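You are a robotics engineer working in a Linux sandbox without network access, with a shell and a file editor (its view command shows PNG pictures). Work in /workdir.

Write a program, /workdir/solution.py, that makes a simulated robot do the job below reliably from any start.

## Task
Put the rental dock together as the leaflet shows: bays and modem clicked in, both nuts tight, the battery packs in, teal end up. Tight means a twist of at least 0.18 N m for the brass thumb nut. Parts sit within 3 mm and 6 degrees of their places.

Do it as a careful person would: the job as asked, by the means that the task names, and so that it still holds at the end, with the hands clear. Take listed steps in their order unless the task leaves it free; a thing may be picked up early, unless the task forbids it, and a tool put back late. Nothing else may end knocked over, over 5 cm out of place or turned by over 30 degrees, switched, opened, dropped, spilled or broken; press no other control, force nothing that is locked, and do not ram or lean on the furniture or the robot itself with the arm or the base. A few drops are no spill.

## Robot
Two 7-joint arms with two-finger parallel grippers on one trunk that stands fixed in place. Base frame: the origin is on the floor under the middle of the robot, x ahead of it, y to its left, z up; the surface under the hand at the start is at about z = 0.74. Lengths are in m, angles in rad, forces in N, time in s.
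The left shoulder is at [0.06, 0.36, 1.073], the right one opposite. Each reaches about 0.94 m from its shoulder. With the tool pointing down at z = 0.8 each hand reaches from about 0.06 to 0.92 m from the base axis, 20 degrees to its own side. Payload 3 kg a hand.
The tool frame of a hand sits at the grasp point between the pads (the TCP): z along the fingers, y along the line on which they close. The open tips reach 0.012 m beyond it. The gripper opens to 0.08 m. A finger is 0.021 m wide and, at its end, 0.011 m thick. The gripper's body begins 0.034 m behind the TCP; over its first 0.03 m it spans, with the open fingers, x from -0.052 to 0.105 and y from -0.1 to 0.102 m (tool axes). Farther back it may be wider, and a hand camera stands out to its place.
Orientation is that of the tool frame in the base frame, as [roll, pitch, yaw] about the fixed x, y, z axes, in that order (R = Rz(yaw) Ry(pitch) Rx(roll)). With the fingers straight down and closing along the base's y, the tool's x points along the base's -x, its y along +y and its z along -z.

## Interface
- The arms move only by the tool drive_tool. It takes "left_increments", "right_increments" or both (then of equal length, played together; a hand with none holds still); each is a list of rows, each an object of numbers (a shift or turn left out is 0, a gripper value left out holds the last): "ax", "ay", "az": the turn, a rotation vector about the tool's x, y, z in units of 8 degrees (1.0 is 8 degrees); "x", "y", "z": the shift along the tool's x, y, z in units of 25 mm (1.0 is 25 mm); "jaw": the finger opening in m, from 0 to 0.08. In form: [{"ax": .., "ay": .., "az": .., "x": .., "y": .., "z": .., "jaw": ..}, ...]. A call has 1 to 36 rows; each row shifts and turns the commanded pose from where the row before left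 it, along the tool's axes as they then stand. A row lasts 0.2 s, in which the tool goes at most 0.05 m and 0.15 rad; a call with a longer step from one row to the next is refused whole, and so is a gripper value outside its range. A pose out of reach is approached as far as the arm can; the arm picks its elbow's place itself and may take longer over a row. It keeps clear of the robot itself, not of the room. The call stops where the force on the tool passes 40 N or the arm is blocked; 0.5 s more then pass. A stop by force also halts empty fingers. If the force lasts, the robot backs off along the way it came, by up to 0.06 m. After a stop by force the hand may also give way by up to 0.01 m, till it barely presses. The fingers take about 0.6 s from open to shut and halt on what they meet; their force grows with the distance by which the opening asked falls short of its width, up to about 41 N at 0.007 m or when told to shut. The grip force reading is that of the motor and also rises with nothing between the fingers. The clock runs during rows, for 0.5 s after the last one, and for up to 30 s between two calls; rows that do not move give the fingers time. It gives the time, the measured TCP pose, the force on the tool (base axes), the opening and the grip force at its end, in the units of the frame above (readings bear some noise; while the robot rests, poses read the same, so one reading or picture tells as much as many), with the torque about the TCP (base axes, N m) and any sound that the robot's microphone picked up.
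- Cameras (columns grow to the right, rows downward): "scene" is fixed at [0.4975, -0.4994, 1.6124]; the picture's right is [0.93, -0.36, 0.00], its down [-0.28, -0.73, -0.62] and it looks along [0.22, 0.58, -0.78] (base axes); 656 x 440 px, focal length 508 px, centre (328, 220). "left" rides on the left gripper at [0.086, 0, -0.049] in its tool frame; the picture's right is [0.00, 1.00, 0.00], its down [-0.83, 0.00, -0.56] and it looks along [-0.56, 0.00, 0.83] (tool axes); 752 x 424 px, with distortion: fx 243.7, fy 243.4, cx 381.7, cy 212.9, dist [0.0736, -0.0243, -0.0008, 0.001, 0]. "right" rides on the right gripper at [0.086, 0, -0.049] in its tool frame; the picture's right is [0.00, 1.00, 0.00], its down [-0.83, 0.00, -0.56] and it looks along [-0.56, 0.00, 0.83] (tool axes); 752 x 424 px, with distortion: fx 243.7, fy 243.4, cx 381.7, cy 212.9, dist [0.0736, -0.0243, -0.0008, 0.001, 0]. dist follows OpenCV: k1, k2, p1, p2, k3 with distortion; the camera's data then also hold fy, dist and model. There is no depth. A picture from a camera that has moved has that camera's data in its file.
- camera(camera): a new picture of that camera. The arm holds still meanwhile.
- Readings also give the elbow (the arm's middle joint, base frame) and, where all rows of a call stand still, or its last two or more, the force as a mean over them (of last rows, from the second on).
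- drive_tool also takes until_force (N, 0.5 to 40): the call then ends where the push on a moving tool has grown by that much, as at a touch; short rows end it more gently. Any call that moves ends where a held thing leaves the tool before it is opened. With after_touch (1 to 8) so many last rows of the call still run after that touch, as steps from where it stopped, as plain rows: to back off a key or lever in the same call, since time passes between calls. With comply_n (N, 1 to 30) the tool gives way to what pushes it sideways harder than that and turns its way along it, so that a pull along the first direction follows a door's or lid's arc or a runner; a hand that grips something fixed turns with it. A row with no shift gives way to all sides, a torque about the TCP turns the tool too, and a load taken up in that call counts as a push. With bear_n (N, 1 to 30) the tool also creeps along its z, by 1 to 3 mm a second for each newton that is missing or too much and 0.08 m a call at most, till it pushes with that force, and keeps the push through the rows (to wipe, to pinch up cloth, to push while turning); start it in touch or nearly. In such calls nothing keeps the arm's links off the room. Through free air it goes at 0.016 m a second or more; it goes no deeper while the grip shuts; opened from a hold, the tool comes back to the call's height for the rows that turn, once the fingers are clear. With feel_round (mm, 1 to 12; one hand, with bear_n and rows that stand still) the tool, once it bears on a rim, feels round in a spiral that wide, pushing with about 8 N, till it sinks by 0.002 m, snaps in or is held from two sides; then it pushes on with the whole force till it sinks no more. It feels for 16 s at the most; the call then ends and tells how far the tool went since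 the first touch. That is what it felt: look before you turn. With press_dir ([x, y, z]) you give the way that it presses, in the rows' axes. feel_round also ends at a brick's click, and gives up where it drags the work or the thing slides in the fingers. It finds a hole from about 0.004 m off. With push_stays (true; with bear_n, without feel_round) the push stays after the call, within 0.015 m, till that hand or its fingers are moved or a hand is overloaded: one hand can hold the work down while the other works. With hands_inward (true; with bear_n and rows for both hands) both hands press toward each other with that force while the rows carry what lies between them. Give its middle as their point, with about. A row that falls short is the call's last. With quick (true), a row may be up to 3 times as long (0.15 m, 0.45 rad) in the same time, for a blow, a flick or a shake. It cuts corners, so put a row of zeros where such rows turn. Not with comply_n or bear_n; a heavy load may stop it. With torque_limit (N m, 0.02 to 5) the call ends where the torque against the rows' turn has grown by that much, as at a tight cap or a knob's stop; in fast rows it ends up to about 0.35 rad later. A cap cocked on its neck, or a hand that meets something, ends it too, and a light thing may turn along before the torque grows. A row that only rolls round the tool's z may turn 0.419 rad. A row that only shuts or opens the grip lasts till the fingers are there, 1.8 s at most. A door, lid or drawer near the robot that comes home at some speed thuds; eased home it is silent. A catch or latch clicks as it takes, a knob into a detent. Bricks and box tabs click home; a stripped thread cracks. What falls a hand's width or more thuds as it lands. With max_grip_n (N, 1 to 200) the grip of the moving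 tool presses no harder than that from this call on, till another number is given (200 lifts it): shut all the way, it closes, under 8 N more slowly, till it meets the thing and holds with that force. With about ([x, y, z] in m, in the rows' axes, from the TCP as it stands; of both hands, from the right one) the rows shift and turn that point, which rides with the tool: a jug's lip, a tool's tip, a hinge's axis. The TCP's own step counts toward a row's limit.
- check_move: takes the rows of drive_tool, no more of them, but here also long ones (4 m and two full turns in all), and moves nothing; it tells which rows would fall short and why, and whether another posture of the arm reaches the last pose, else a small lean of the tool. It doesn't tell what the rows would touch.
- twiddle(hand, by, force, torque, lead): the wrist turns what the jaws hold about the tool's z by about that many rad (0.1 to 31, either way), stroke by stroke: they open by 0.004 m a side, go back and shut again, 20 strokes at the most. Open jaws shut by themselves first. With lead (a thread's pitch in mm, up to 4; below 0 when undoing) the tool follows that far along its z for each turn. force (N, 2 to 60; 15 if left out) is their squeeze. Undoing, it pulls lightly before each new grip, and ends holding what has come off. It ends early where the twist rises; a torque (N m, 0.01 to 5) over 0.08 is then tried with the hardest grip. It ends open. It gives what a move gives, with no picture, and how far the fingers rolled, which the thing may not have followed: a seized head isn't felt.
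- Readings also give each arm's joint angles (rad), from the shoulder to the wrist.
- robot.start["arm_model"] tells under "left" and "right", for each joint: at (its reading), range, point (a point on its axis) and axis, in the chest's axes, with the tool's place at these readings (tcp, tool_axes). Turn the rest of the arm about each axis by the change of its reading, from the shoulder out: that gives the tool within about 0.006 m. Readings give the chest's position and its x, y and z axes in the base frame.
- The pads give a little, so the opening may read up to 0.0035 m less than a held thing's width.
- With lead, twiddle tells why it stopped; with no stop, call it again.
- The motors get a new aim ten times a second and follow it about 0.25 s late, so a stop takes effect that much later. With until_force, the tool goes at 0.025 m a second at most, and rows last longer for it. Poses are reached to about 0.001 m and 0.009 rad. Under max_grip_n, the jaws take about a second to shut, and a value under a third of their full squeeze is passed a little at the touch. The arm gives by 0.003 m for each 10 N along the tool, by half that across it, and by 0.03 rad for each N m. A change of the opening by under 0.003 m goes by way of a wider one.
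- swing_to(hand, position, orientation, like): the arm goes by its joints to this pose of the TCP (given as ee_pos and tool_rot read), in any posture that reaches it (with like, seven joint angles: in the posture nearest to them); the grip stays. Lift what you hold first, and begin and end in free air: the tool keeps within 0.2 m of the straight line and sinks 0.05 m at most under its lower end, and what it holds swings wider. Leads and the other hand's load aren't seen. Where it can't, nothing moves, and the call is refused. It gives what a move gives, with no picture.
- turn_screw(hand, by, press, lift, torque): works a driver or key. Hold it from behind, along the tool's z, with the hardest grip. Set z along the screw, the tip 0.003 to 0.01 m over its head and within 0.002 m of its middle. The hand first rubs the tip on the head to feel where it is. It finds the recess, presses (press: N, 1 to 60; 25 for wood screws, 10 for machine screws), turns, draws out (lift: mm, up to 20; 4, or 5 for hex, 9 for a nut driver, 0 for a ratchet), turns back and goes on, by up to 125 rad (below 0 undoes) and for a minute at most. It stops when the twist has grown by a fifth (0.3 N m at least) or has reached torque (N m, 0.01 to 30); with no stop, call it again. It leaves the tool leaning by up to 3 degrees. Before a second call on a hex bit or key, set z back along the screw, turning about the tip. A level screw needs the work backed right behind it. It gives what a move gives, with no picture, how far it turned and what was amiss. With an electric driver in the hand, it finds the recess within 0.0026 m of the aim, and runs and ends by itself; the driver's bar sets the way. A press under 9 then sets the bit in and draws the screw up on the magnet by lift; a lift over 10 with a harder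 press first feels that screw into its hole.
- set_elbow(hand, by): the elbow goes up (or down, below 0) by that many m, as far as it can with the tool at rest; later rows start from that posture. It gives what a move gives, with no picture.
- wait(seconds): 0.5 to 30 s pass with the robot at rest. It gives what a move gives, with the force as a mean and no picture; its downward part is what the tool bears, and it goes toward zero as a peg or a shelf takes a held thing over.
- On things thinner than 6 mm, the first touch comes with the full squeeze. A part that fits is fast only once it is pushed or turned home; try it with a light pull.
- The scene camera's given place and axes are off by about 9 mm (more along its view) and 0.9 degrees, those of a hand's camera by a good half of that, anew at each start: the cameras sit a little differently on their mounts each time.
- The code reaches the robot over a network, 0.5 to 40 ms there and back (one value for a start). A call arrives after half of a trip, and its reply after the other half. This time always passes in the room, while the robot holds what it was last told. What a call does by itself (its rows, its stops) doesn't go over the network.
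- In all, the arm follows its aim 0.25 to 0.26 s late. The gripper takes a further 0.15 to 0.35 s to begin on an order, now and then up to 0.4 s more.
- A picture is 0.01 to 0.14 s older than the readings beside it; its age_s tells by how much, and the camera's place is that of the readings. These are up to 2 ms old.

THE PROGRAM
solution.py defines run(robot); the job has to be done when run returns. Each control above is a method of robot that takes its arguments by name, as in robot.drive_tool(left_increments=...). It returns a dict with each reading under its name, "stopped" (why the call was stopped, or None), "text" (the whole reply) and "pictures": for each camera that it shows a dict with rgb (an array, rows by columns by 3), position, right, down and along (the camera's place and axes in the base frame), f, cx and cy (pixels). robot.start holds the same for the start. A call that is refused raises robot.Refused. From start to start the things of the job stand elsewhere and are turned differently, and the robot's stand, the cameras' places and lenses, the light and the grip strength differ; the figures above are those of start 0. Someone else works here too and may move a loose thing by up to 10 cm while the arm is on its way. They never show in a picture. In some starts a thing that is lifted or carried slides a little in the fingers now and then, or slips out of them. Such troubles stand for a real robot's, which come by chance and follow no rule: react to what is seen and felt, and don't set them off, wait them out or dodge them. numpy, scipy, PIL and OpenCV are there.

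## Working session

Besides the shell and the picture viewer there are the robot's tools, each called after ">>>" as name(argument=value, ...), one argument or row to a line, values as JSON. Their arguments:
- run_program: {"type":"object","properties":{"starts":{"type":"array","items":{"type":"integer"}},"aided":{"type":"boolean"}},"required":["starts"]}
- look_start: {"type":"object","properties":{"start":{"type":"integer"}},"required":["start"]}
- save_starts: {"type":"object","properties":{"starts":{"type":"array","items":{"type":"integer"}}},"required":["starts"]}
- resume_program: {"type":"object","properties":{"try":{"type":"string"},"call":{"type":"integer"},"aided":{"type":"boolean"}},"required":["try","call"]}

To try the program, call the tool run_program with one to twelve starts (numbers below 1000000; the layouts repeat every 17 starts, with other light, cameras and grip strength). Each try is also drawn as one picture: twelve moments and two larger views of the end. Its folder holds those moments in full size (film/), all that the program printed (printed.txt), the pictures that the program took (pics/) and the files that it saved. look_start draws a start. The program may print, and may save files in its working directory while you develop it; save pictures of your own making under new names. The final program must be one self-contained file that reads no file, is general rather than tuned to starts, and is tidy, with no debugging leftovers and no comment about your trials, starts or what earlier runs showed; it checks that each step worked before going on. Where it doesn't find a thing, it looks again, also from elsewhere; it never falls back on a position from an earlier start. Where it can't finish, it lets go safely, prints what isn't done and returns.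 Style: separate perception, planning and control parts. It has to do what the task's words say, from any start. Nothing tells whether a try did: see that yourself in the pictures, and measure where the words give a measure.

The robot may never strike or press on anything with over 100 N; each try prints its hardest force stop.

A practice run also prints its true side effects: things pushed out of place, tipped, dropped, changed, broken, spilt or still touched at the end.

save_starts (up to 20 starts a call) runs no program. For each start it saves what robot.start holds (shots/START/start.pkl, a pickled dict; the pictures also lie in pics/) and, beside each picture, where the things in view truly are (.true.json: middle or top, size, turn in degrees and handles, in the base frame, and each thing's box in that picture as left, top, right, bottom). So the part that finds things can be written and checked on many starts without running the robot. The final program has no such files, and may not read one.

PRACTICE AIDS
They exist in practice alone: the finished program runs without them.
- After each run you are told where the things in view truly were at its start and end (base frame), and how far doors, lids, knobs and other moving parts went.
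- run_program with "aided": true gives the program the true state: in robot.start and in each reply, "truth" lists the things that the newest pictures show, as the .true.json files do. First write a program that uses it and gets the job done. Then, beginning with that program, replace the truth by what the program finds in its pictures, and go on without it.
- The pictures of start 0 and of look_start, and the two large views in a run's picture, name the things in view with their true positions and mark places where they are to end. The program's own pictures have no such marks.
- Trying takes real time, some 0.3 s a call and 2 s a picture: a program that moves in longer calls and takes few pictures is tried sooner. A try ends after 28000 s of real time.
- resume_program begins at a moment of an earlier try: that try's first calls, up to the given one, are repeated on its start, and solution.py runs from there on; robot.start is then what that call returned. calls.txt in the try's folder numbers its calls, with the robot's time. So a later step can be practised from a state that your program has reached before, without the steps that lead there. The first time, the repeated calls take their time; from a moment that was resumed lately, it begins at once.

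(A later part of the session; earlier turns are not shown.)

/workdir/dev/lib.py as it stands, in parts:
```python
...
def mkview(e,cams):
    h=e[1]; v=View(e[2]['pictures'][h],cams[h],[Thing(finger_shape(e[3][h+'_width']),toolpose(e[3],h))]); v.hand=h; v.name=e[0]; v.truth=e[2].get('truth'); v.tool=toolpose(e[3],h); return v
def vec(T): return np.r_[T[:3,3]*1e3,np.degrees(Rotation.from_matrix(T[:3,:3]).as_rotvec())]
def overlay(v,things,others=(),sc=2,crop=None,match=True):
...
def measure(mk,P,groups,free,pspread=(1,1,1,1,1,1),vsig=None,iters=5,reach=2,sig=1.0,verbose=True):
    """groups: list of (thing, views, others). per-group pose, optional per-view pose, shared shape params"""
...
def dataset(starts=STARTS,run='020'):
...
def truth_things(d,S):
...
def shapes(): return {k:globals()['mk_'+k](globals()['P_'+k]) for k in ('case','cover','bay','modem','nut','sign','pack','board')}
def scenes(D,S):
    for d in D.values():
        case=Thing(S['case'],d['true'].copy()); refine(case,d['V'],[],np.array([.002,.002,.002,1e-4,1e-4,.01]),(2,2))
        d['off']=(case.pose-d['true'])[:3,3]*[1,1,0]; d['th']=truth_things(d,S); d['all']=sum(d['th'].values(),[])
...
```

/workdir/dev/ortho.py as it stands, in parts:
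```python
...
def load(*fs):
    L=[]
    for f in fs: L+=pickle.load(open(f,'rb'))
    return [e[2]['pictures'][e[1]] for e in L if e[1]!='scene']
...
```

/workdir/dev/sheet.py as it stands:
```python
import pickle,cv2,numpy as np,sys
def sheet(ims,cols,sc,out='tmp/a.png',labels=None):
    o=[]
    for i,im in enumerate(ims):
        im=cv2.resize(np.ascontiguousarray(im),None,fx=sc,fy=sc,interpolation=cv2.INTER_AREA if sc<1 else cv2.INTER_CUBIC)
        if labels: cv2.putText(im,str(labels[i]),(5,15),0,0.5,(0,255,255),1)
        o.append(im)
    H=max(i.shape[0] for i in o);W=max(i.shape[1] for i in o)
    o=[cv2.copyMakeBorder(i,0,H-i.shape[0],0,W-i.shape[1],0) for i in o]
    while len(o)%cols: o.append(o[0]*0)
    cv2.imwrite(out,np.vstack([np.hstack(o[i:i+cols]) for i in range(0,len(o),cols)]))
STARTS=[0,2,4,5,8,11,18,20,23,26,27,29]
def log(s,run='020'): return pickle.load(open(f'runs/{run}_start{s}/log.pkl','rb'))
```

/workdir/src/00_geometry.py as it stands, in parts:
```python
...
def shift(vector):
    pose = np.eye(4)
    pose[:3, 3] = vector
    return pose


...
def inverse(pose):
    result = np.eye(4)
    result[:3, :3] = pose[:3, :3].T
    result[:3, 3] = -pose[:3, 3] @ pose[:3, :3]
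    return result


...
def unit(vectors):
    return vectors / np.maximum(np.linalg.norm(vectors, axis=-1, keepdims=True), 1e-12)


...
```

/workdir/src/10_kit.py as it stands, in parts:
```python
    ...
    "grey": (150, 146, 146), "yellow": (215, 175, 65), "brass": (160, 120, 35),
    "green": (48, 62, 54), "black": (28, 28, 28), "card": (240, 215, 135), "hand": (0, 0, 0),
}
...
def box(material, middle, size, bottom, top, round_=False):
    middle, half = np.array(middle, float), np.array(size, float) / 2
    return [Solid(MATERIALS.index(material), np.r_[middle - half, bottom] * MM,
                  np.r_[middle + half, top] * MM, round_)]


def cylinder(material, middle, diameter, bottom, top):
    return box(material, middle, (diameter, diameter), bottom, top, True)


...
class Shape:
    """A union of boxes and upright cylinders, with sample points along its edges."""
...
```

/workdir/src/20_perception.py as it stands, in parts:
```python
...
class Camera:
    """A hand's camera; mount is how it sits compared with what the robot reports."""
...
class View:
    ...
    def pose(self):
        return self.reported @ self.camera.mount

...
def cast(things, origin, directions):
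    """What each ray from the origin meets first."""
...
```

View /workdir/tmp/bay.png

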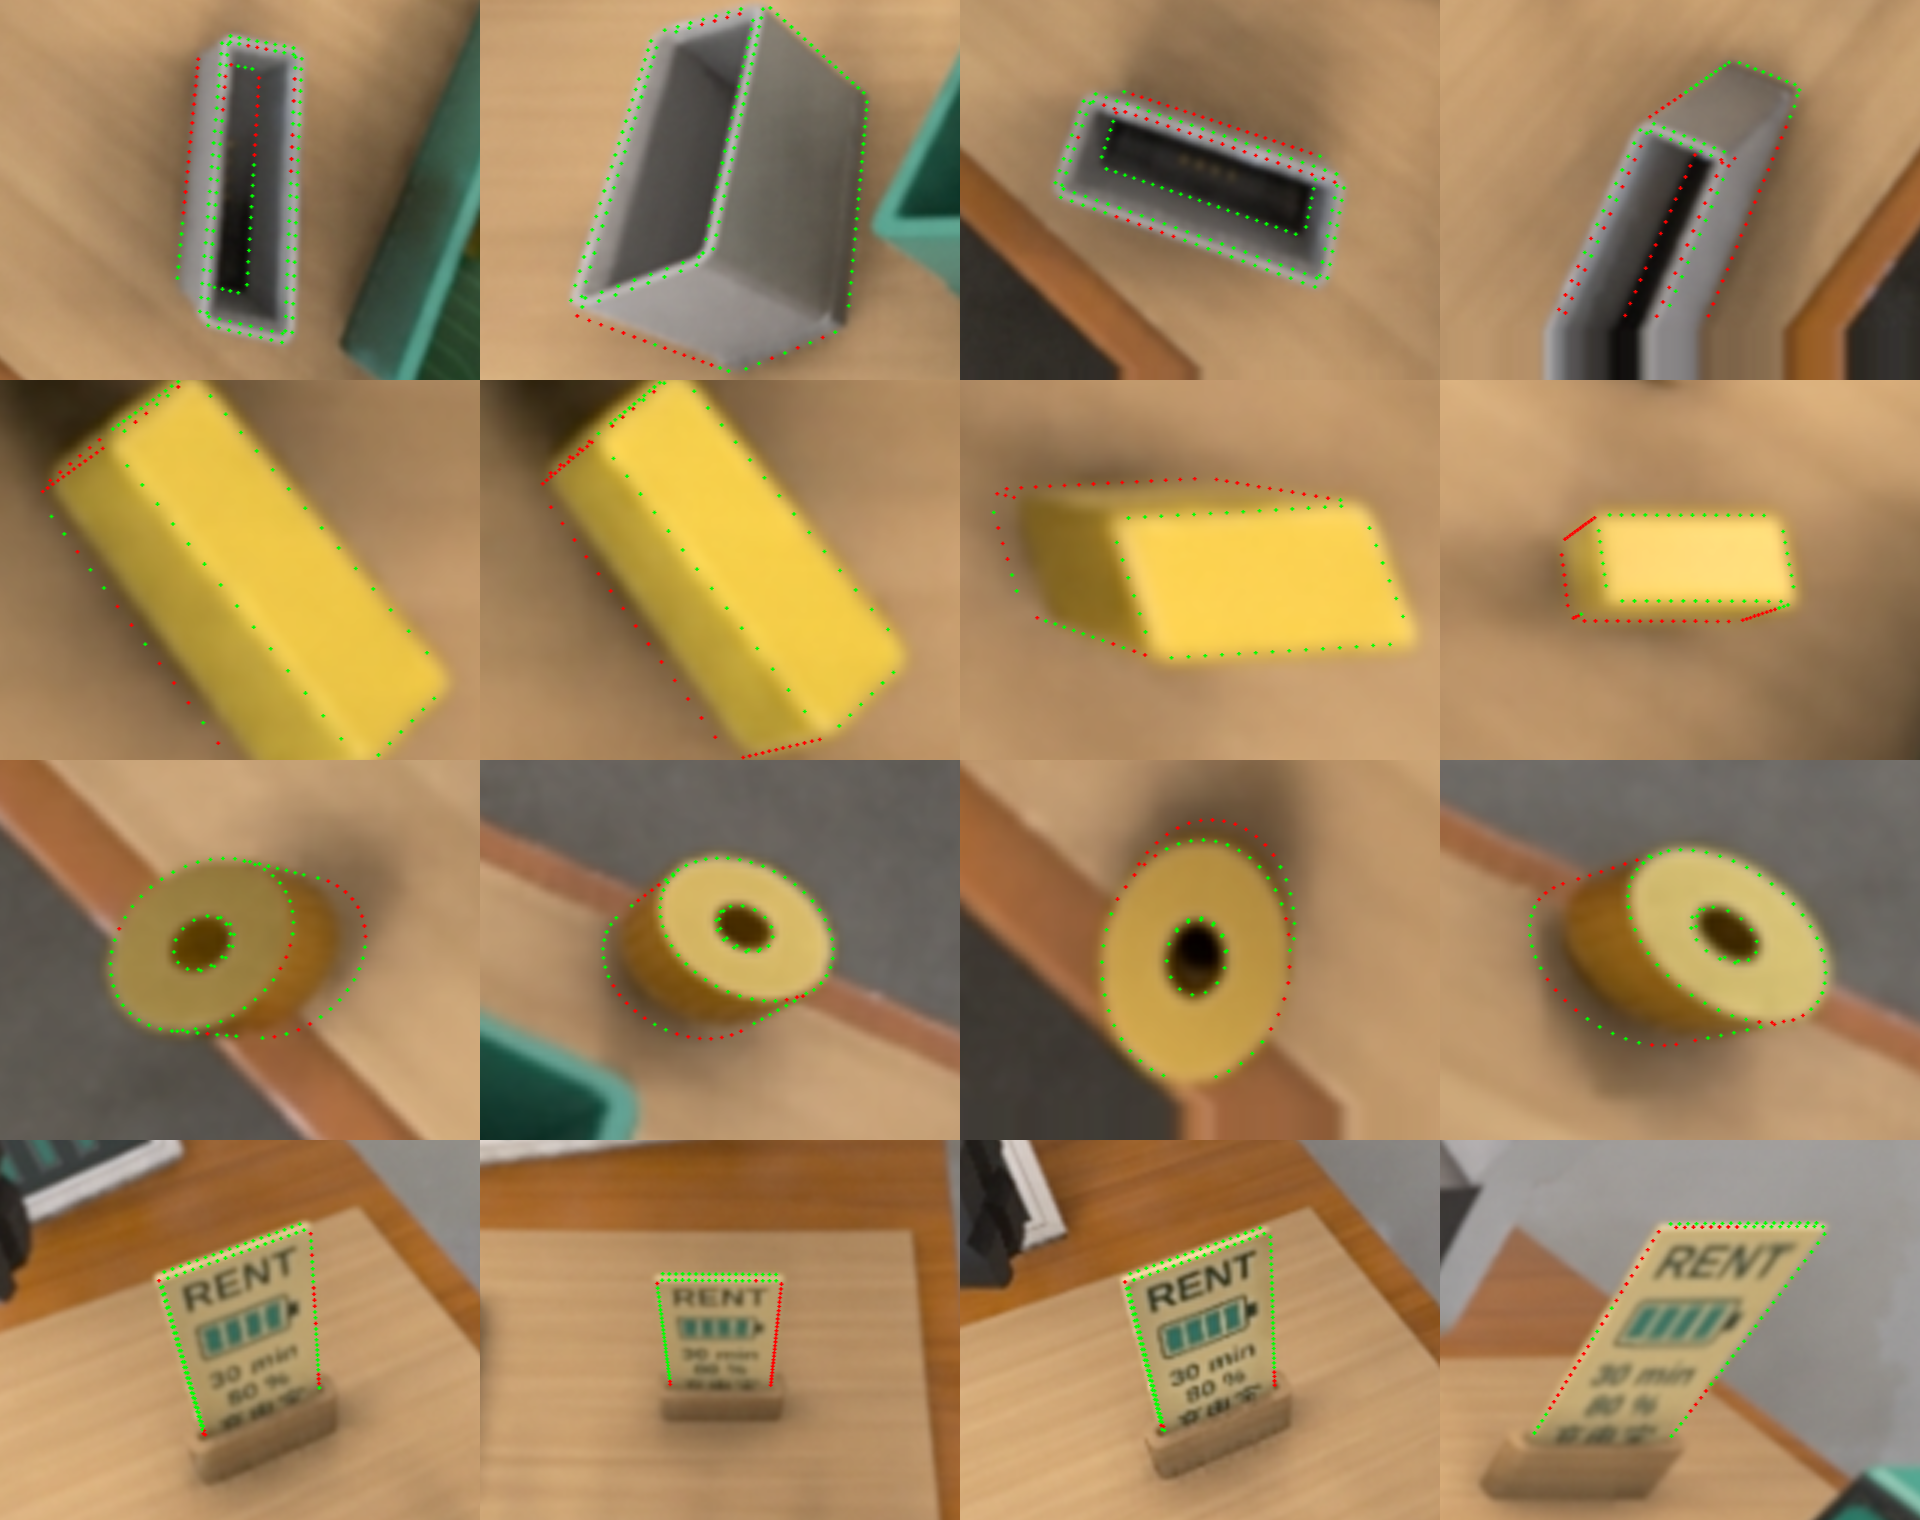

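View /workdir/tmp/cover.png

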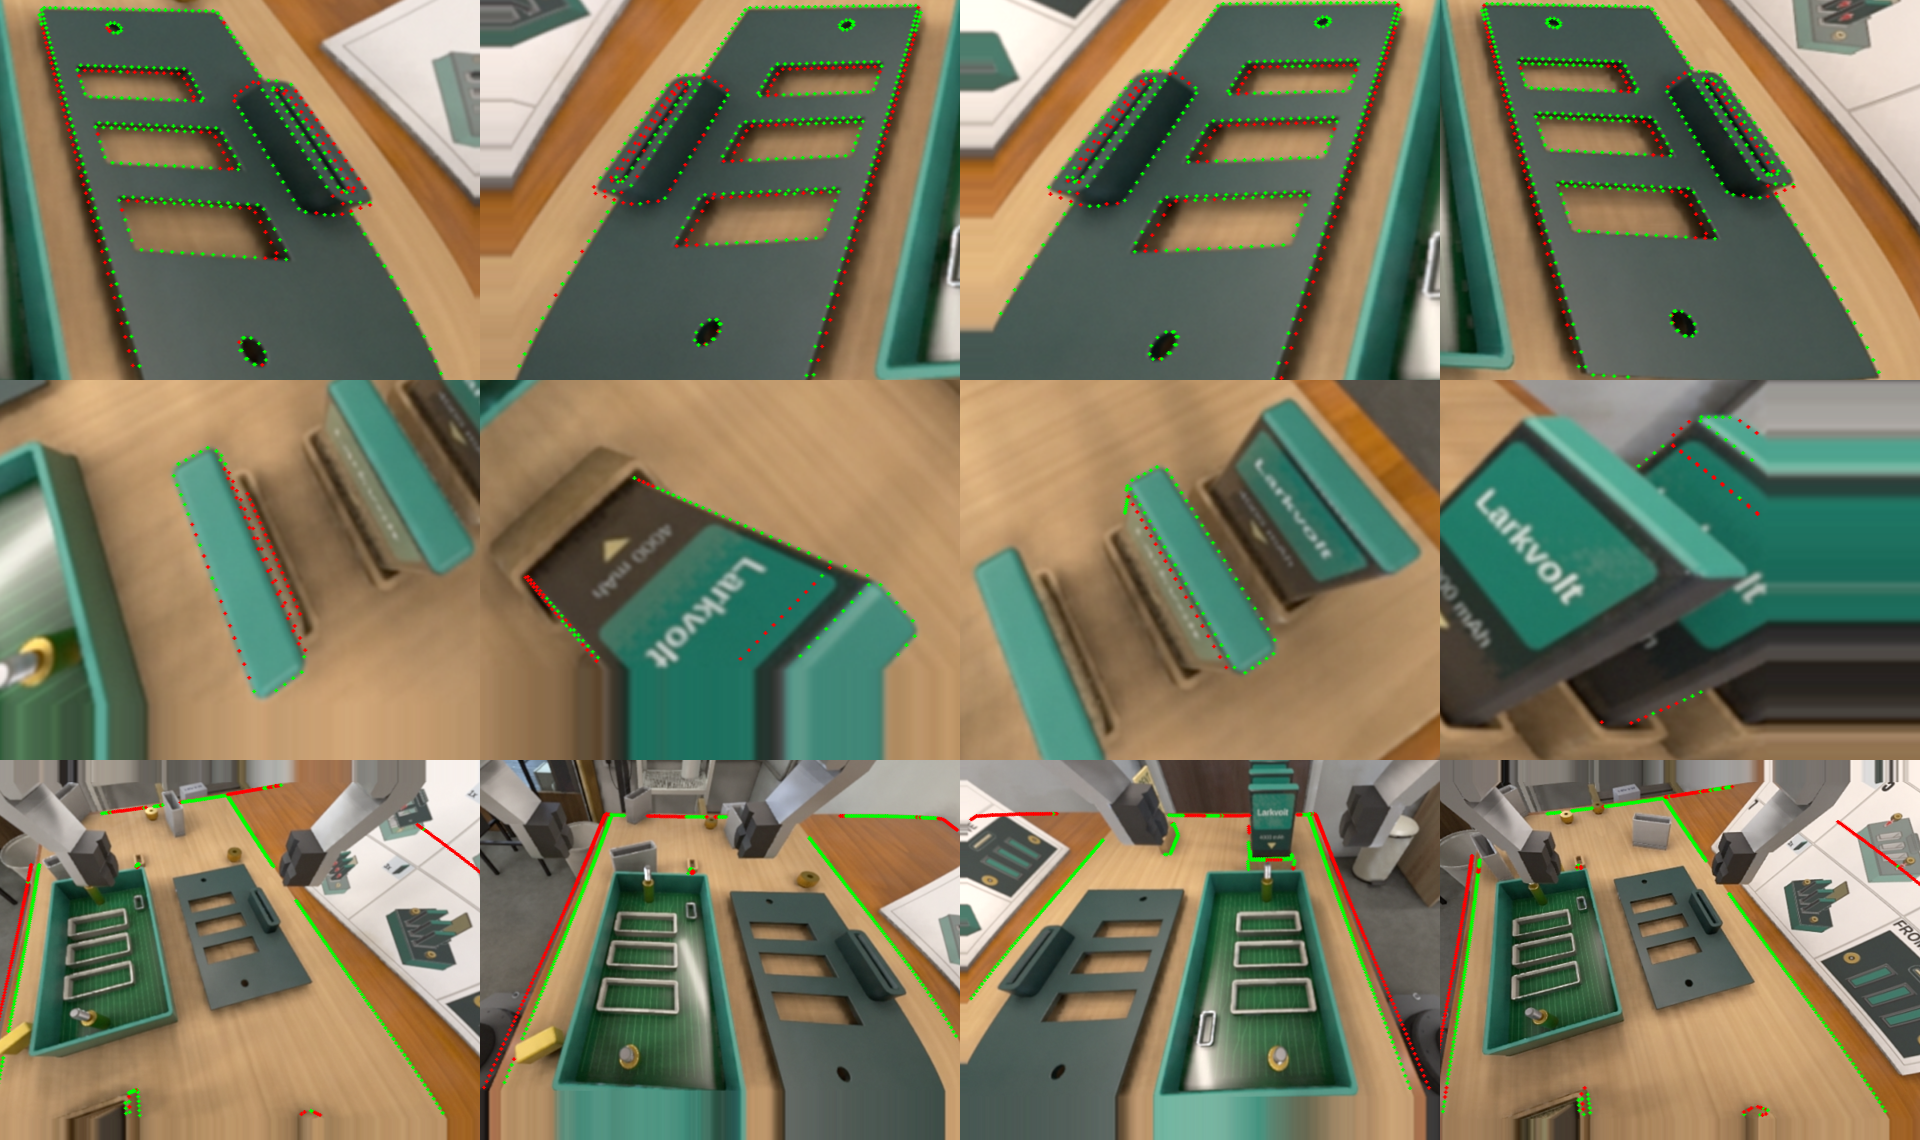

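```bash
cd /workdir && cat > dev/t4.py <<'EOF'
exec(open('dev/lib.py').read())
M=pickle.load(open('tmp/mounts.pkl','rb')); cams={h:Camera() for h in ('left','right')}
for h in cams: cams[h].mount=M[0][h]
def V(run): return [mkview(e,cams) if e[1]!='scene' else None for e in log(0,run)]
g=lambda v:(255*(np.clip(v.rgb,0,255)/255)**0.8).astype(np.uint8)[::-1,::-1,::-1]
ims=[];lab=[]
for r,idx in (('009',range(20)),('015',range(0,10,2)),('017',range(4,24,3))):
    W=V(r)
    for i in idx:
        if i<len(W) and W[i]: ims.append(g(W[i])[:330,130:630]); lab.append(f'{r} {i}')
print(len(ims))
sheet(ims[:24],5,0.78,labels=lab)
EOF
python dev/t4.py
```

```text
21
```

View /workdir/tmp/a.png

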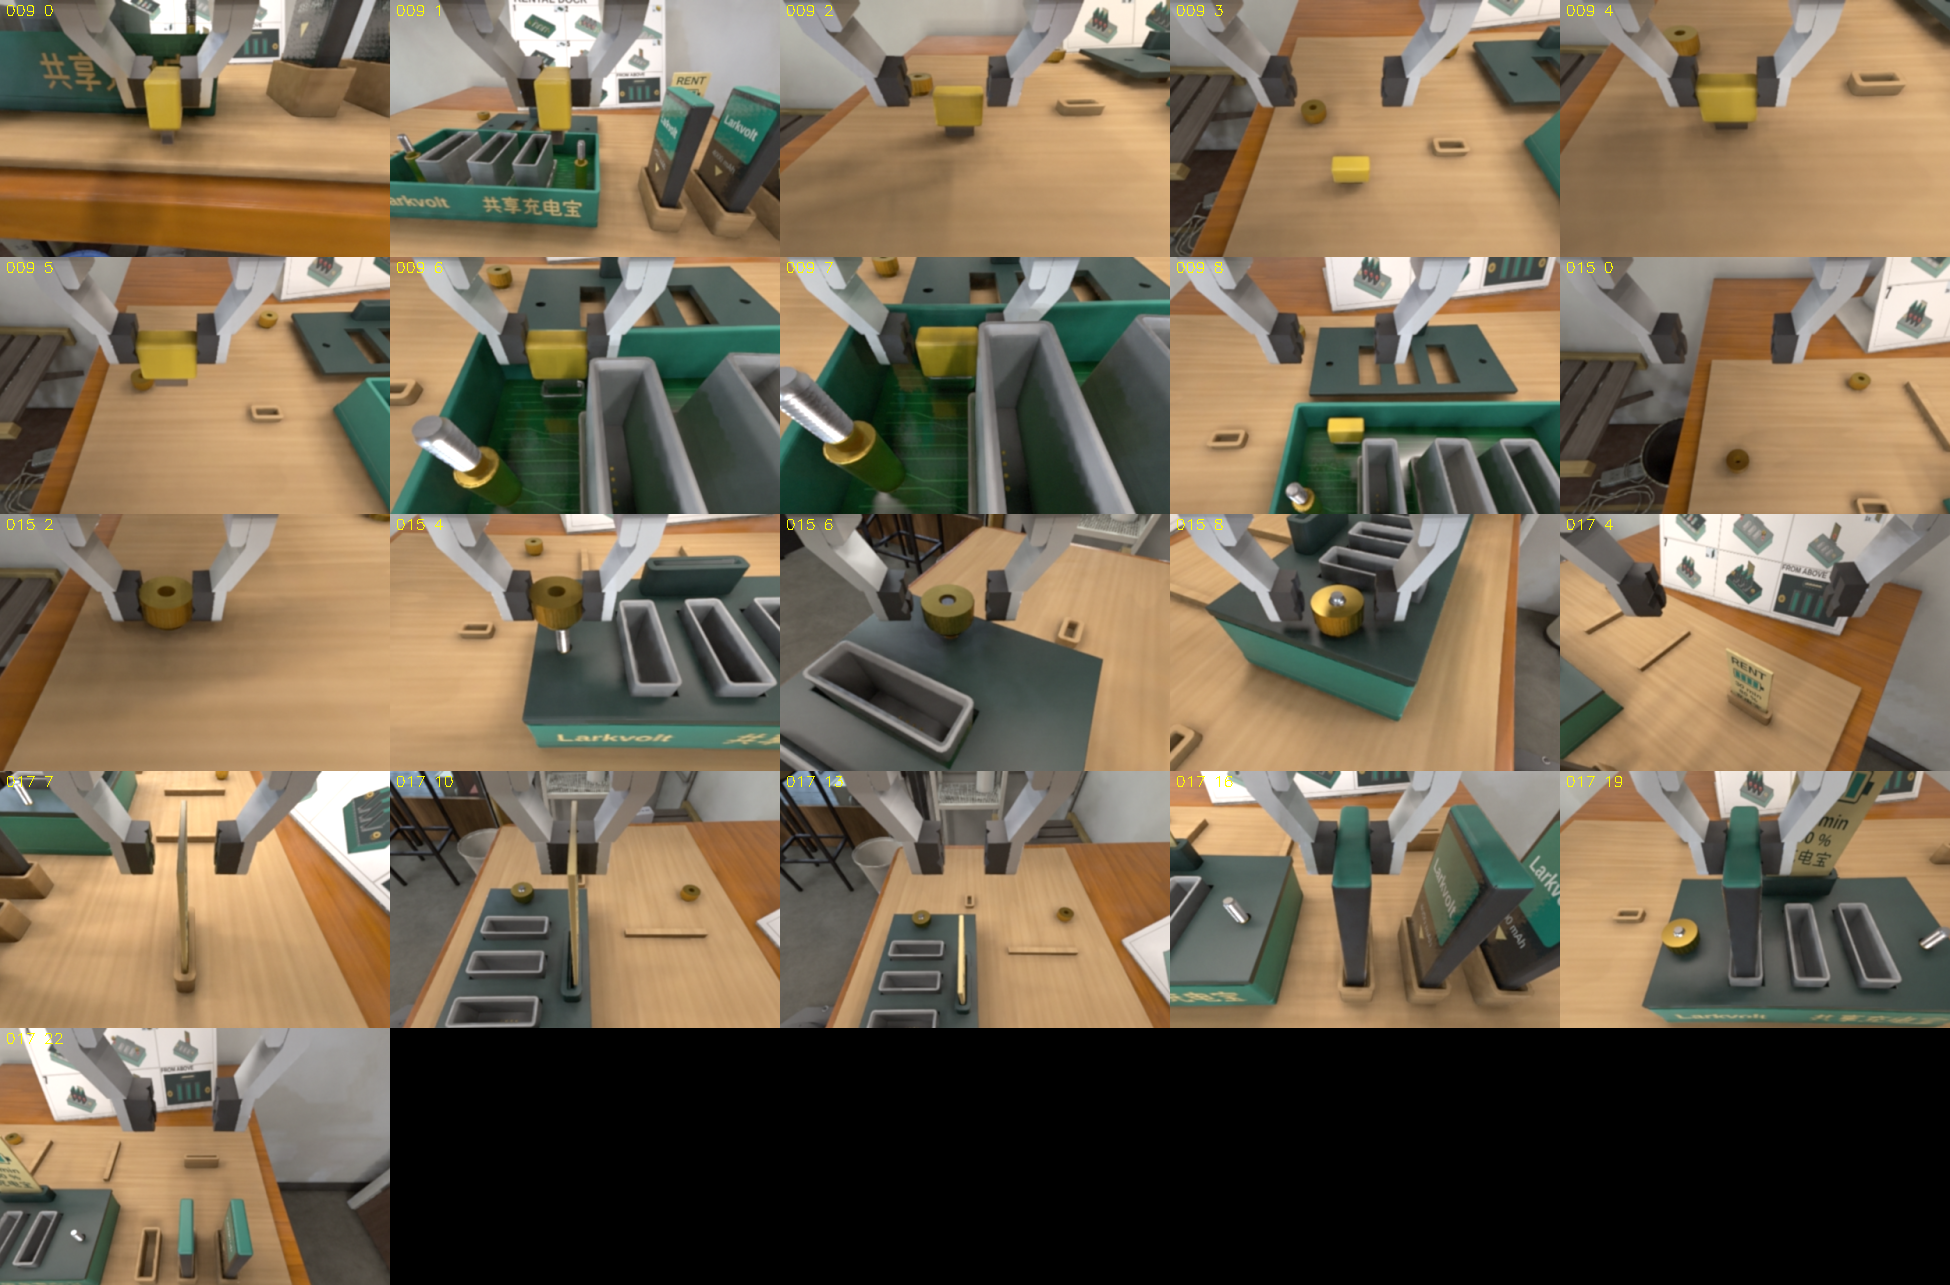

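```bash
cd /workdir && cat >> dev/shapes.py <<'EOF'
def mk_modem(p): return Shape('modem',box("yellow",(0,0),(p['w'],p['l']),p['z'],p['h'])+box("plug",(0,0),(p['pw'],p['pl']),0,p['z']),2,p['r'])
P_modem=dict(w=14,l=30,z=9,h=31,pw=6,pl=20,r=1.5)
def mk_nut(p): return Shape('nut',cylinder("brass",(0,0),p['d'],p['z'],p['h'])+cylinder("brass",(0,0),p['cd'],0,p['z'])+cylinder('black',(0,0),p['hole'],-0.05,p['h']+0.05),2,p['r'])
P_nut=dict(d=26,z=4,cd=16,h=16,hole=8.3,r=0.3)
def mk_pack(p): return Shape('pack',box("black",(0,0),(p['l'],p['w']),0,p['z'])+box("teal",(0,0),(p['l2'],p['w2']),p['z'],p['h'])+box("teal",(0,0),(p['ll'],p['w']+0.1),p['l0'],p['l1']),3,p['r'])
P_pack=dict(l=62,w=15,l2=62,w2=15,z=116,h=120,ll=52,l0=68,l1=110,r=1.5)
P_cover=dict(w=130.3,l=230.5,t=6,ox=-15,ol=72.5,ow=25.8,op=45,gx=50,gw=14,gl=68,gt=4,gz=26,hx=-15,hy=95,hd=9.8,r=0.5)
P_board=dict(bw=420,bl=760,rx=170,ry=70,rl=100,rw=8,rz=10,mx=50,my=160,mw=14,ml=28,mt=3,mz=8,sw=15,sl=67,st=5,sz=25,pl=74,pw=27,pt=3.5,pz=28,r=0.5)
EOF
sed -i 's/"hand": (0, 0, 0),/"plug": (120, 100, 80), "hand": (0, 0, 0),/' src/10_kit.py
cat > dev/t4.py <<'EOF'
exec(open('dev/lib.py').read())
M=pickle.load(open('tmp/mounts.pkl','rb')); cams={h:Camera() for h in ('left','right')}
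for h in cams: cams[h].mount=M[0][h]
def V(run): return [mkview(e,cams) if e[1]!='scene' else None for e in log(0,run)]
S=shapes(); ims=[]
for k,sel,fix in (('modem',[('009',[0,1,2,3,4,5])],['h','l']),('nut',[('015',[1,2,3,4,5,6])],['d']),('pack',[('017',[15,16,17,18,19,23,24])],['h','l2']),('sign',[('017',[4,5,6,7,8,9,10])],['h']),('cover',[('015',[3,4,5,8]),('017',[0,1,2,3,10])],['w','l','op'])):
    G=[]
    for r,idx in sel:
        W=V(r)
        for i in idx:
            v=W[i]; th=truth_things(dict(T=v.truth,true=shift([.65,.06,.748]),off=np.array([.0003,.00015,0])),S); al=sum(th.values(),[])
            if k not in th: continue
            t=min(th[k],key=lambda t:np.linalg.norm(t.middle-v.tool[:3,3])); t.p0=t.pose.copy()
            G.append((t,[v],[o for o in al if o is not t]))
    P=globals()['P_'+k]; mk=globals()['mk_'+k]; print(k,len(G))
    P=measure(mk,P,G,[x for x in P if x not in fix],pspread=[.3]*3+[.3]*3,iters=2,reach=5,sig=2,verbose=False)
    P=measure(mk,P,G,[x for x in P if x not in fix],pspread=[.3]*3+[.3]*3,iters=6,reach=2,sig=2)
    print(np.array([vec(inverse(g[0].p0)@g[0].pose) for g in G]))
    for g in G[1:5]: ims.append(overlay(g[1][0],[g[0]],g[2],{'cover':1.2,'pack':1.4,'sign':1.4,'bay':3}.get(k,3.5),(480,360)))
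sheet(ims,4,1)
EOF
python dev/t4.py | grep -v '^[0-4] '
```

```text
modem 6
5 237 median 0.189 <1px 0.865
{'w': 13.9, 'z': 10.16, 'pw': 5.93, 'pl': 20.35, 'r': 1.28}
[[ 0.33 -0.2  -0.03 -0.33 -0.09  0.07]
 [ 0.54 -0.14 -0.49 -0.12  0.22  0.04]
 [-0.86  0.22  0.32 -0.13 -0.31 -0.19]
 [-0.32  0.16 -0.37 -0.26  0.02 -0.22]
 [-0.94 -0.53 -0.3   0.17  1.73  0.17]
 [ 0.7   0.29  0.87  0.08 -0.58  0.08]]
nut 6
5 289 median 0.109 <1px 0.927
{'z': 5.75, 'cd': 16.35, 'h': 16.97, 'hole': 8.66, 'r': 0.13}
[[ 0.2   0.12  0.31  0.13 -0.26 -0.06]
 [-0.01  0.26 -0.14 -0.3  -0.06 -0.  ]
 [-0.18 -0.25 -0.02 -0.01  0.1   0.  ]
 [ 0.   -0.44  0.05 -0.03  0.06  0.  ]
 [-0.13  0.06 -0.16  0.01  0.05  0.  ]
 [-0.37 -0.32  0.08  0.07 -0.29 -0.12]]
pack 7
5 575 median 0.257 <1px 0.857
{'l': 61.39, 'w': 14.29, 'w2': 14.61, 'z': 116.0, 'll': 52.0, 'l0': 68.0, 'l1': 110.0, 'r': 1.28}
[[-0.75 -0.82  0.12 -0.58  0.05 -0.06]
 [-0.35 -0.68  0.12 -0.5  -0.02 -0.09]
 [-0.63 -0.12  0.7  -0.34  0.04 -0.11]
 [-0.33 -0.13 -0.21 -0.24  0.39 -0.06]
 [ 0.07  0.49 -0.26  0.42  0.2   0.74]
 [ 0.9   0.19 -0.25 -0.02 -0.32 -0.01]
 [ 1.15  0.99 -0.29  0.37 -0.47  0.14]]
sign 7
5 612 median 0.24 <1px 0.864
{'t': 3.39, 'w': 56.14, 'r': 0.25}
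[[ 0.12 -1.13 -0.07 -0.54  0.22 -0.12]
 [ 0.07  0.11  0.03 -0.11 -0.    0.02]
 [ 2.    0.06 -0.14 -0.01 -1.03  0.66]
 [ 1.32 -0.1   0.4  -0.42 -0.76  0.68]
 [ 0.32 -0.09  0.    0.02 -0.36  0.18]
 [-0.34 -0.07 -0.13  0.16  0.08  0.68]
 [ 0.19 -0.15  0.01  0.01  0.05  0.57]]
cover 9
5 1490 median 0.17 <1px 0.902
{'t': 7.44, 'ox': -14.77, 'ol': 73.07, 'ow': 25.34, 'gx': 48.13, 'gw': 18.16, 'gl': 70.92, 'gt': 4.62, 'gz': 27.78, 'hx': -14.84, 'hy': 95.21, 'hd': 10.54, 'r': 0.2}
[[ 0.    0.    0.    0.    0.    0.  ]
 [-0.25 -0.28 -1.   -0.09 -0.07 -0.01]
 [-0.1   0.14 -1.31 -0.12 -0.27 -0.02]
 [-0.2  -0.15 -0.46 -0.01  0.04  0.27]
 [ 0.4   0.02 -1.23 -0.2   0.1   0.29]
 [ 0.18  0.26 -1.54 -0.24  0.23  0.33]
 [ 0.56  0.12 -1.36 -0.16  0.19  0.2 ]
 [-0.18  0.18 -0.14 -0.43  0.1   0.07]
 [ 0.23  0.02 -0.99 -0.16 -0.25  0.25]]
```

View /workdir/tmp/a.png

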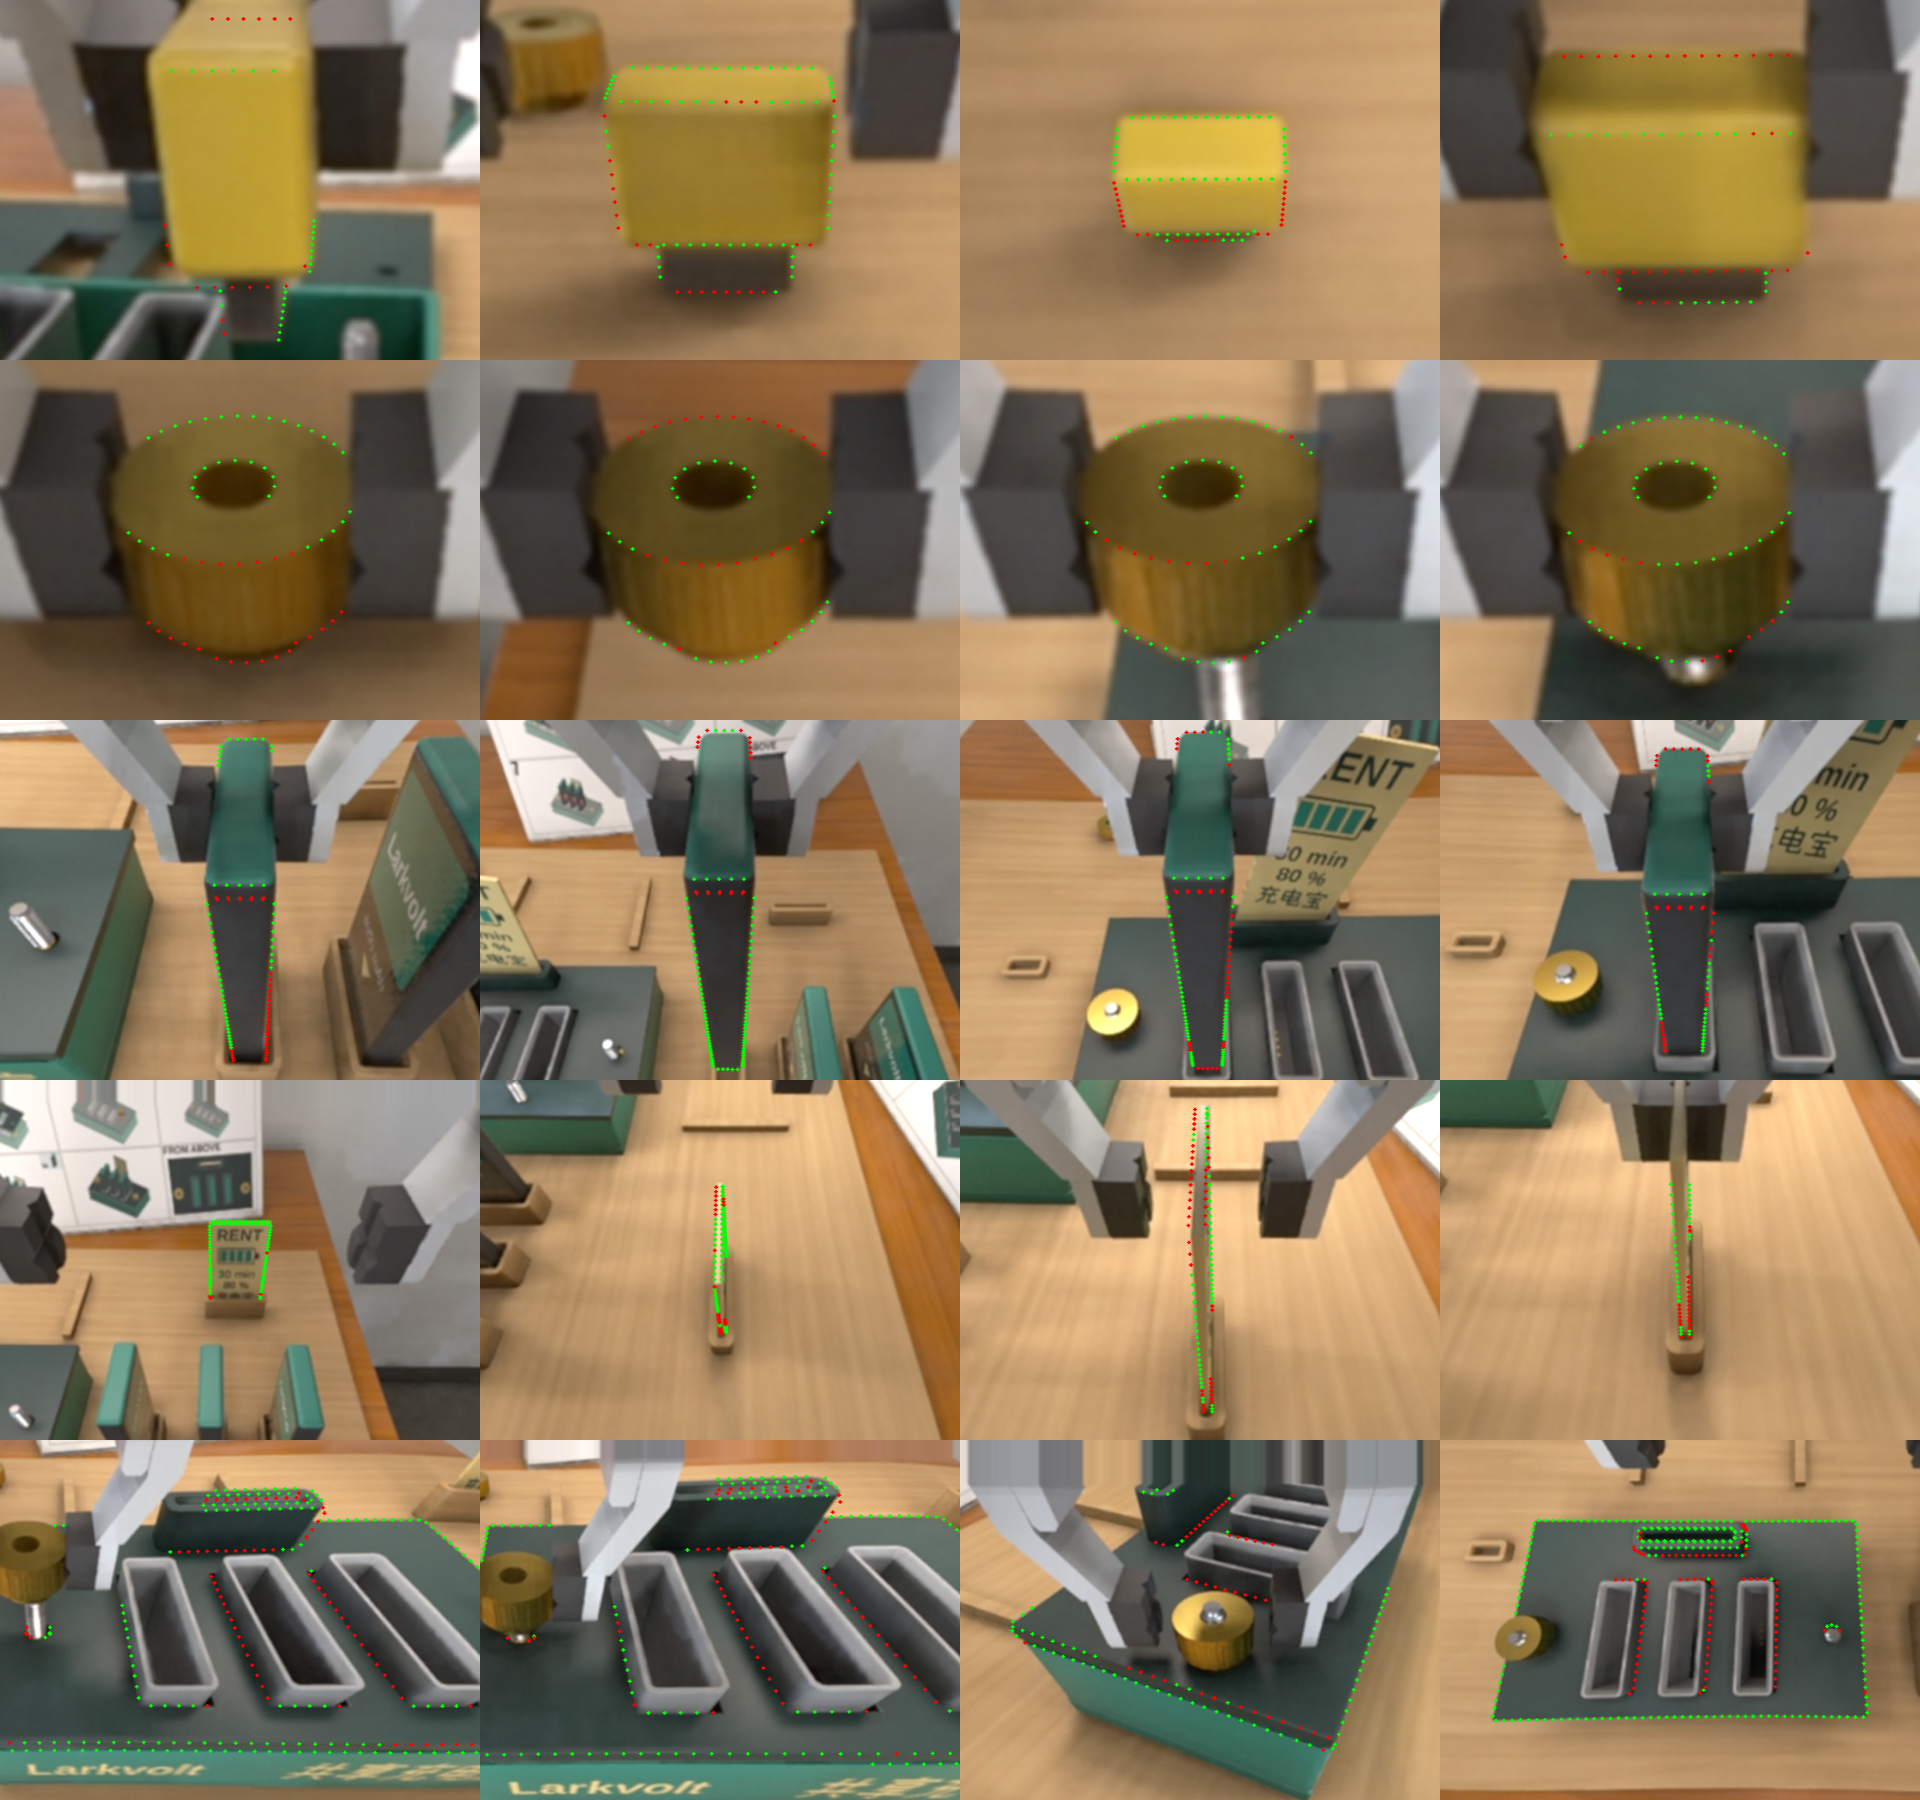

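```bash
cd /workdir && cat >> dev/shapes.py <<'EOF'
P_modem=dict(w=14,l=30,z=10,h=31,pw=6,pl=20.3,r=1.3)
P_nut=dict(d=26.2,z=5,cd=16.3,h=16.2,hole=8.5,r=0.15)
P_pack=dict(l=61.7,w=14.6,l2=61.7,w2=14.6,z=118,h=120,ll=52,l0=68,l1=113,r=1.3)
P_sign=dict(t=3.3,w=56,h=110,r=0.25)
P_cover=dict(w=130.3,l=230.5,t=6,ox=-15,ol=72.6,ow=25.7,op=45,gx=48.1,gw=18.1,gl=71,gt=5,gz=26,hx=-15,hy=95,hd=9.9,r=0.3)
P_bay=dict(l=70.2,w=23.4,wall=2.3,h=50,floor=8,r=0.5)
EOF
cat > dev/t5.py <<'EOF'
exec(open('dev/lib.py').read())
D=dataset(); S=shapes(); scenes(D,S)
acc={}
for d in D.values():
    for v in d['V']:
        uu,vv=np.meshgrid(np.arange(0,752,3),np.arange(0,424,3)); px=np.c_[uu.ravel(),vv.ravel()].astype(float)
        K=np.array([[v.focal[0],0,v.centre[0]],[0,v.focal[1],v.centre[1]],[0,0,1]])
        n=cv2.undistortPoints(px[:,None],K,v.distortion)[:,0]; dirs=unit(np.c_[n,np.ones(len(n))])@v.pose[:3,:3].T
        th=[t for t in d['all'] if getattr(t,'tilt',0)<1]+v.fingers
        h=cast(th,v.pose[:3,3],dirs)
        lab=(h.material+20*(h.owner+1)).reshape(uu.shape).astype(np.float32)
        pure=(cv2.erode(lab,np.ones((3,3)))==cv2.dilate(lab,np.ones((3,3)))).ravel()
        col=v.rgb[vv.ravel(),uu.ravel()]
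        for o in np.unique(h.owner):
            for m in np.unique(h.material[h.owner==o]):
                for up in (0,1):
                    k=pure&(h.owner==o)&(h.material==m)&((h.normal[:,2]>0.7)==up)&((h.distance<0.4)|(o<0))
                    if k.any(): acc.setdefault((th[o].shape.name if o>=0 else '-',MATERIALS[m],up),[]).append(col[k][::(20 if k.sum()>2000 else 1)])
acc={k:np.vstack(a) for k,a in acc.items()}
pickle.dump(acc,open('tmp/colours.pkl','wb'))
for k,c in sorted(acc.items()):
    if len(c)<50: continue
    c=c+3; q=lambda a:np.percentile(a,[5,25,50,75,95]).round(2)
    print('%-26s %6d'%(k,len(c)),np.median(c-3,0).round(),'G',q(c[:,1]).round(),'g/r',q(np.log(c[:,1]/c[:,0])),'b/g',q(np.log(c[:,2]/c[:,1])))
im=np.full((900,900,3),255,np.uint8); rng=np.random.default_rng(0)
cols={('board','wood'):(150,200,230),('board','table'):(0,100,220),('-','room'):(200,200,200),('case','teal'):(160,160,0),('cover','green'):(0,90,0),('bay','grey'):(60,60,60),('modem','yellow'):(0,220,255),('nut','brass'):(0,0,255),('sign','card'):(255,0,255),('pack','black'):(255,0,0),('case','circuit'):(0,255,0)}
for k,cl in cols.items():
    c=np.vstack([a for kk,a in acc.items() if kk[:2]==k])+3; c=c[rng.integers(0,len(c),2500)]
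    for x,y in zip(np.log(c[:,1]/c[:,0]),np.log(c[:,2]/c[:,1])): cv2.circle(im,(int(400+x*400),int(150-y*400)),1,cl,-1)
for g in np.arange(-2,2,0.25): cv2.line(im,(int(400+g*400),0),(int(400+g*400),900),(220,220,220) if g else (0,0,0)); cv2.line(im,(0,int(150-g*400)),(900,int(150-g*400)),(220,220,220) if g else (0,0,0))
cv2.imwrite('tmp/a.png',im)
EOF
python dev/t5.py
```

```text
('-', 'room', 1)            97828 [72. 67. 60.] G [ 20.  45.  70.  94. 167.] g/r [-0.32 -0.1  -0.07 -0.04 -0.01] b/g [-0.27 -0.14 -0.1  -0.05  0.  ]
('bay', 'black', 1)          2066 [23. 21. 19.] G [10. 16. 24. 37. 62.] g/r [-0.14 -0.08 -0.05 -0.01  0.07] b/g [-0.25 -0.12 -0.06 -0.02  0.04]
('bay', 'grey', 0)          62101 [98. 89. 81.] G [ 42.  69.  92. 107. 132.] g/r [-0.13 -0.1  -0.07 -0.04  0.  ] b/g [-0.14 -0.1  -0.07 -0.02  0.02]
('bay', 'grey', 1)           2883 [132. 127. 124.] G [ 77. 111. 130. 145. 162.] g/r [-0.07 -0.05 -0.04 -0.03 -0.01] b/g [-0.06 -0.04 -0.02 -0.    0.02]
('board', 'table', 1)       59936 [132.  76.  36.] G [ 44.  70.  79.  87. 104.] g/r [-0.61 -0.58 -0.54 -0.43 -0.11] b/g [-1.17 -0.87 -0.65 -0.4  -0.12]
('board', 'wood', 0)        41235 [105.  78.  50.] G [ 54.  69.  81.  94. 129.] g/r [-0.34 -0.3  -0.28 -0.27 -0.25] b/g [-0.55 -0.48 -0.44 -0.4  -0.36]
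('board', 'wood', 1)        95660 [171. 128.  84.] G [ 77. 112. 131. 145. 157.] g/r [-0.31 -0.29 -0.28 -0.27 -0.25] b/g [-0.45 -0.42 -0.41 -0.4  -0.37]
('case', 'brass', 0)         3088 [27. 48.  6.] G [38. 45. 51. 57. 68.] g/r [-0.11  0.26  0.53  0.73  0.9 ] b/g [-2.09 -1.88 -1.74 -1.52 -1.14]
('case', 'brass', 1)          114 [122. 100.  40.] G [ 61.  91. 103. 113. 151.] g/r [-0.26 -0.23 -0.18 -0.14 -0.05] b/g [-1.29 -0.98 -0.9  -0.78 -0.65]
('case', 'circuit', 1)     182654 [43. 76. 47.] G [ 39.  61.  79. 105. 180.] g/r [-0.01  0.16  0.48  0.72  1.3 ] b/g [-0.71 -0.55 -0.43 -0.22 -0.09]
('case', 'steel', 0)         7103 [76. 75. 65.] G [ 39.  55.  78. 113. 158.] g/r [-0.07 -0.04 -0.01  0.07  0.41] b/g [-0.41 -0.22 -0.14 -0.1  -0.02]
('case', 'steel', 1)         1011 [136. 130. 123.] G [ 83. 113. 133. 162. 234.] g/r [-0.08 -0.07 -0.05 -0.02  0.05] b/g [-0.13 -0.08 -0.05 -0.02  0.02]
('case', 'teal', 0)        135073 [22. 67. 54.] G [ 40.  56.  70.  84. 110.] g/r [0.22 0.81 1.04 1.16 1.33] b/g [-0.33 -0.25 -0.21 -0.17 -0.13]
('case', 'teal', 1)         14671 [ 60. 126. 108.] G [ 95. 115. 129. 139. 154.] g/r [0.52 0.63 0.7  0.77 0.89] b/g [-0.2  -0.16 -0.15 -0.14 -0.13]
('cover', 'black', 1)         409 [ 8. 12. 10.] G [ 7. 11. 15. 22. 35.] g/r [-0.32  0.17  0.37  0.5   0.65] b/g [-0.58 -0.26 -0.08  0.    0.14]
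('cover', 'green', 0)        8863 [23. 33. 30.] G [22. 30. 36. 44. 58.] g/r [0.03 0.22 0.36 0.45 0.57] b/g [-0.23 -0.13 -0.08 -0.05 -0.  ]
('cover', 'green', 1)      102833 [56. 69. 65.] G [59. 67. 72. 78. 90.] g/r [0.05 0.13 0.18 0.22 0.27] b/g [-0.09 -0.08 -0.07 -0.05 -0.03]
('fingers', 'hand', 0)      34194 [129. 117. 106.] G [ 35.  71. 120. 163. 216.] g/r [-0.3  -0.08 -0.05 -0.02  0.04] b/g [-0.42 -0.09 -0.04 -0.01  0.06]
('modem', 'yellow', 0)       2048 [143. 106.  26.] G [ 67.  94. 109. 126. 156.] g/r [-0.34 -0.31 -0.29 -0.26 -0.2 ] b/g [-1.58 -1.43 -1.34 -1.23 -1.06]
('modem', 'yellow', 1)       3225 [235. 188.  61.] G [161. 181. 191. 202. 213.] g/r [-0.24 -0.23 -0.22 -0.2  -0.18] b/g [-1.25 -1.18 -1.08 -0.94 -0.71]
('nut', 'brass', 0)          1226 [127.  79.  16.] G [67. 75. 82. 88. 98.] g/r [-0.5  -0.48 -0.47 -0.44 -0.37] b/g [-1.78 -1.58 -1.46 -1.3  -1.05]
('nut', 'brass', 1)          2431 [110.  81.  30.] G [ 62.  72.  84. 116. 204.] g/r [-0.4  -0.32 -0.28 -0.25 -0.15] b/g [-1.23 -1.01 -0.94 -0.86 -0.65]
('pack', 'black', 0)        41287 [37. 35. 30.] G [22. 33. 38. 45. 74.] g/r [-0.22 -0.16 -0.06  0.09  0.32] b/g [-0.34 -0.21 -0.12 -0.05  0.02]
('pack', 'teal', 0)         39992 [23. 94. 79.] G [ 72.  89.  97. 106. 150.] g/r [0.17 0.76 1.28 1.51 1.65] b/g [-0.22 -0.19 -0.17 -0.14 -0.06]
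('pack', 'teal', 1)         15661 [ 54. 123. 105.] G [102. 118. 126. 136. 152.] g/r [0.52 0.72 0.81 0.88 0.94] b/g [-0.18 -0.16 -0.16 -0.15 -0.13]
('sign', 'card', 0)          7345 [157. 136.  89.] G [ 84. 115. 139. 157. 179.] g/r [-0.19 -0.16 -0.14 -0.1   0.14] b/g [-0.49 -0.45 -0.42 -0.39 -0.29]
```

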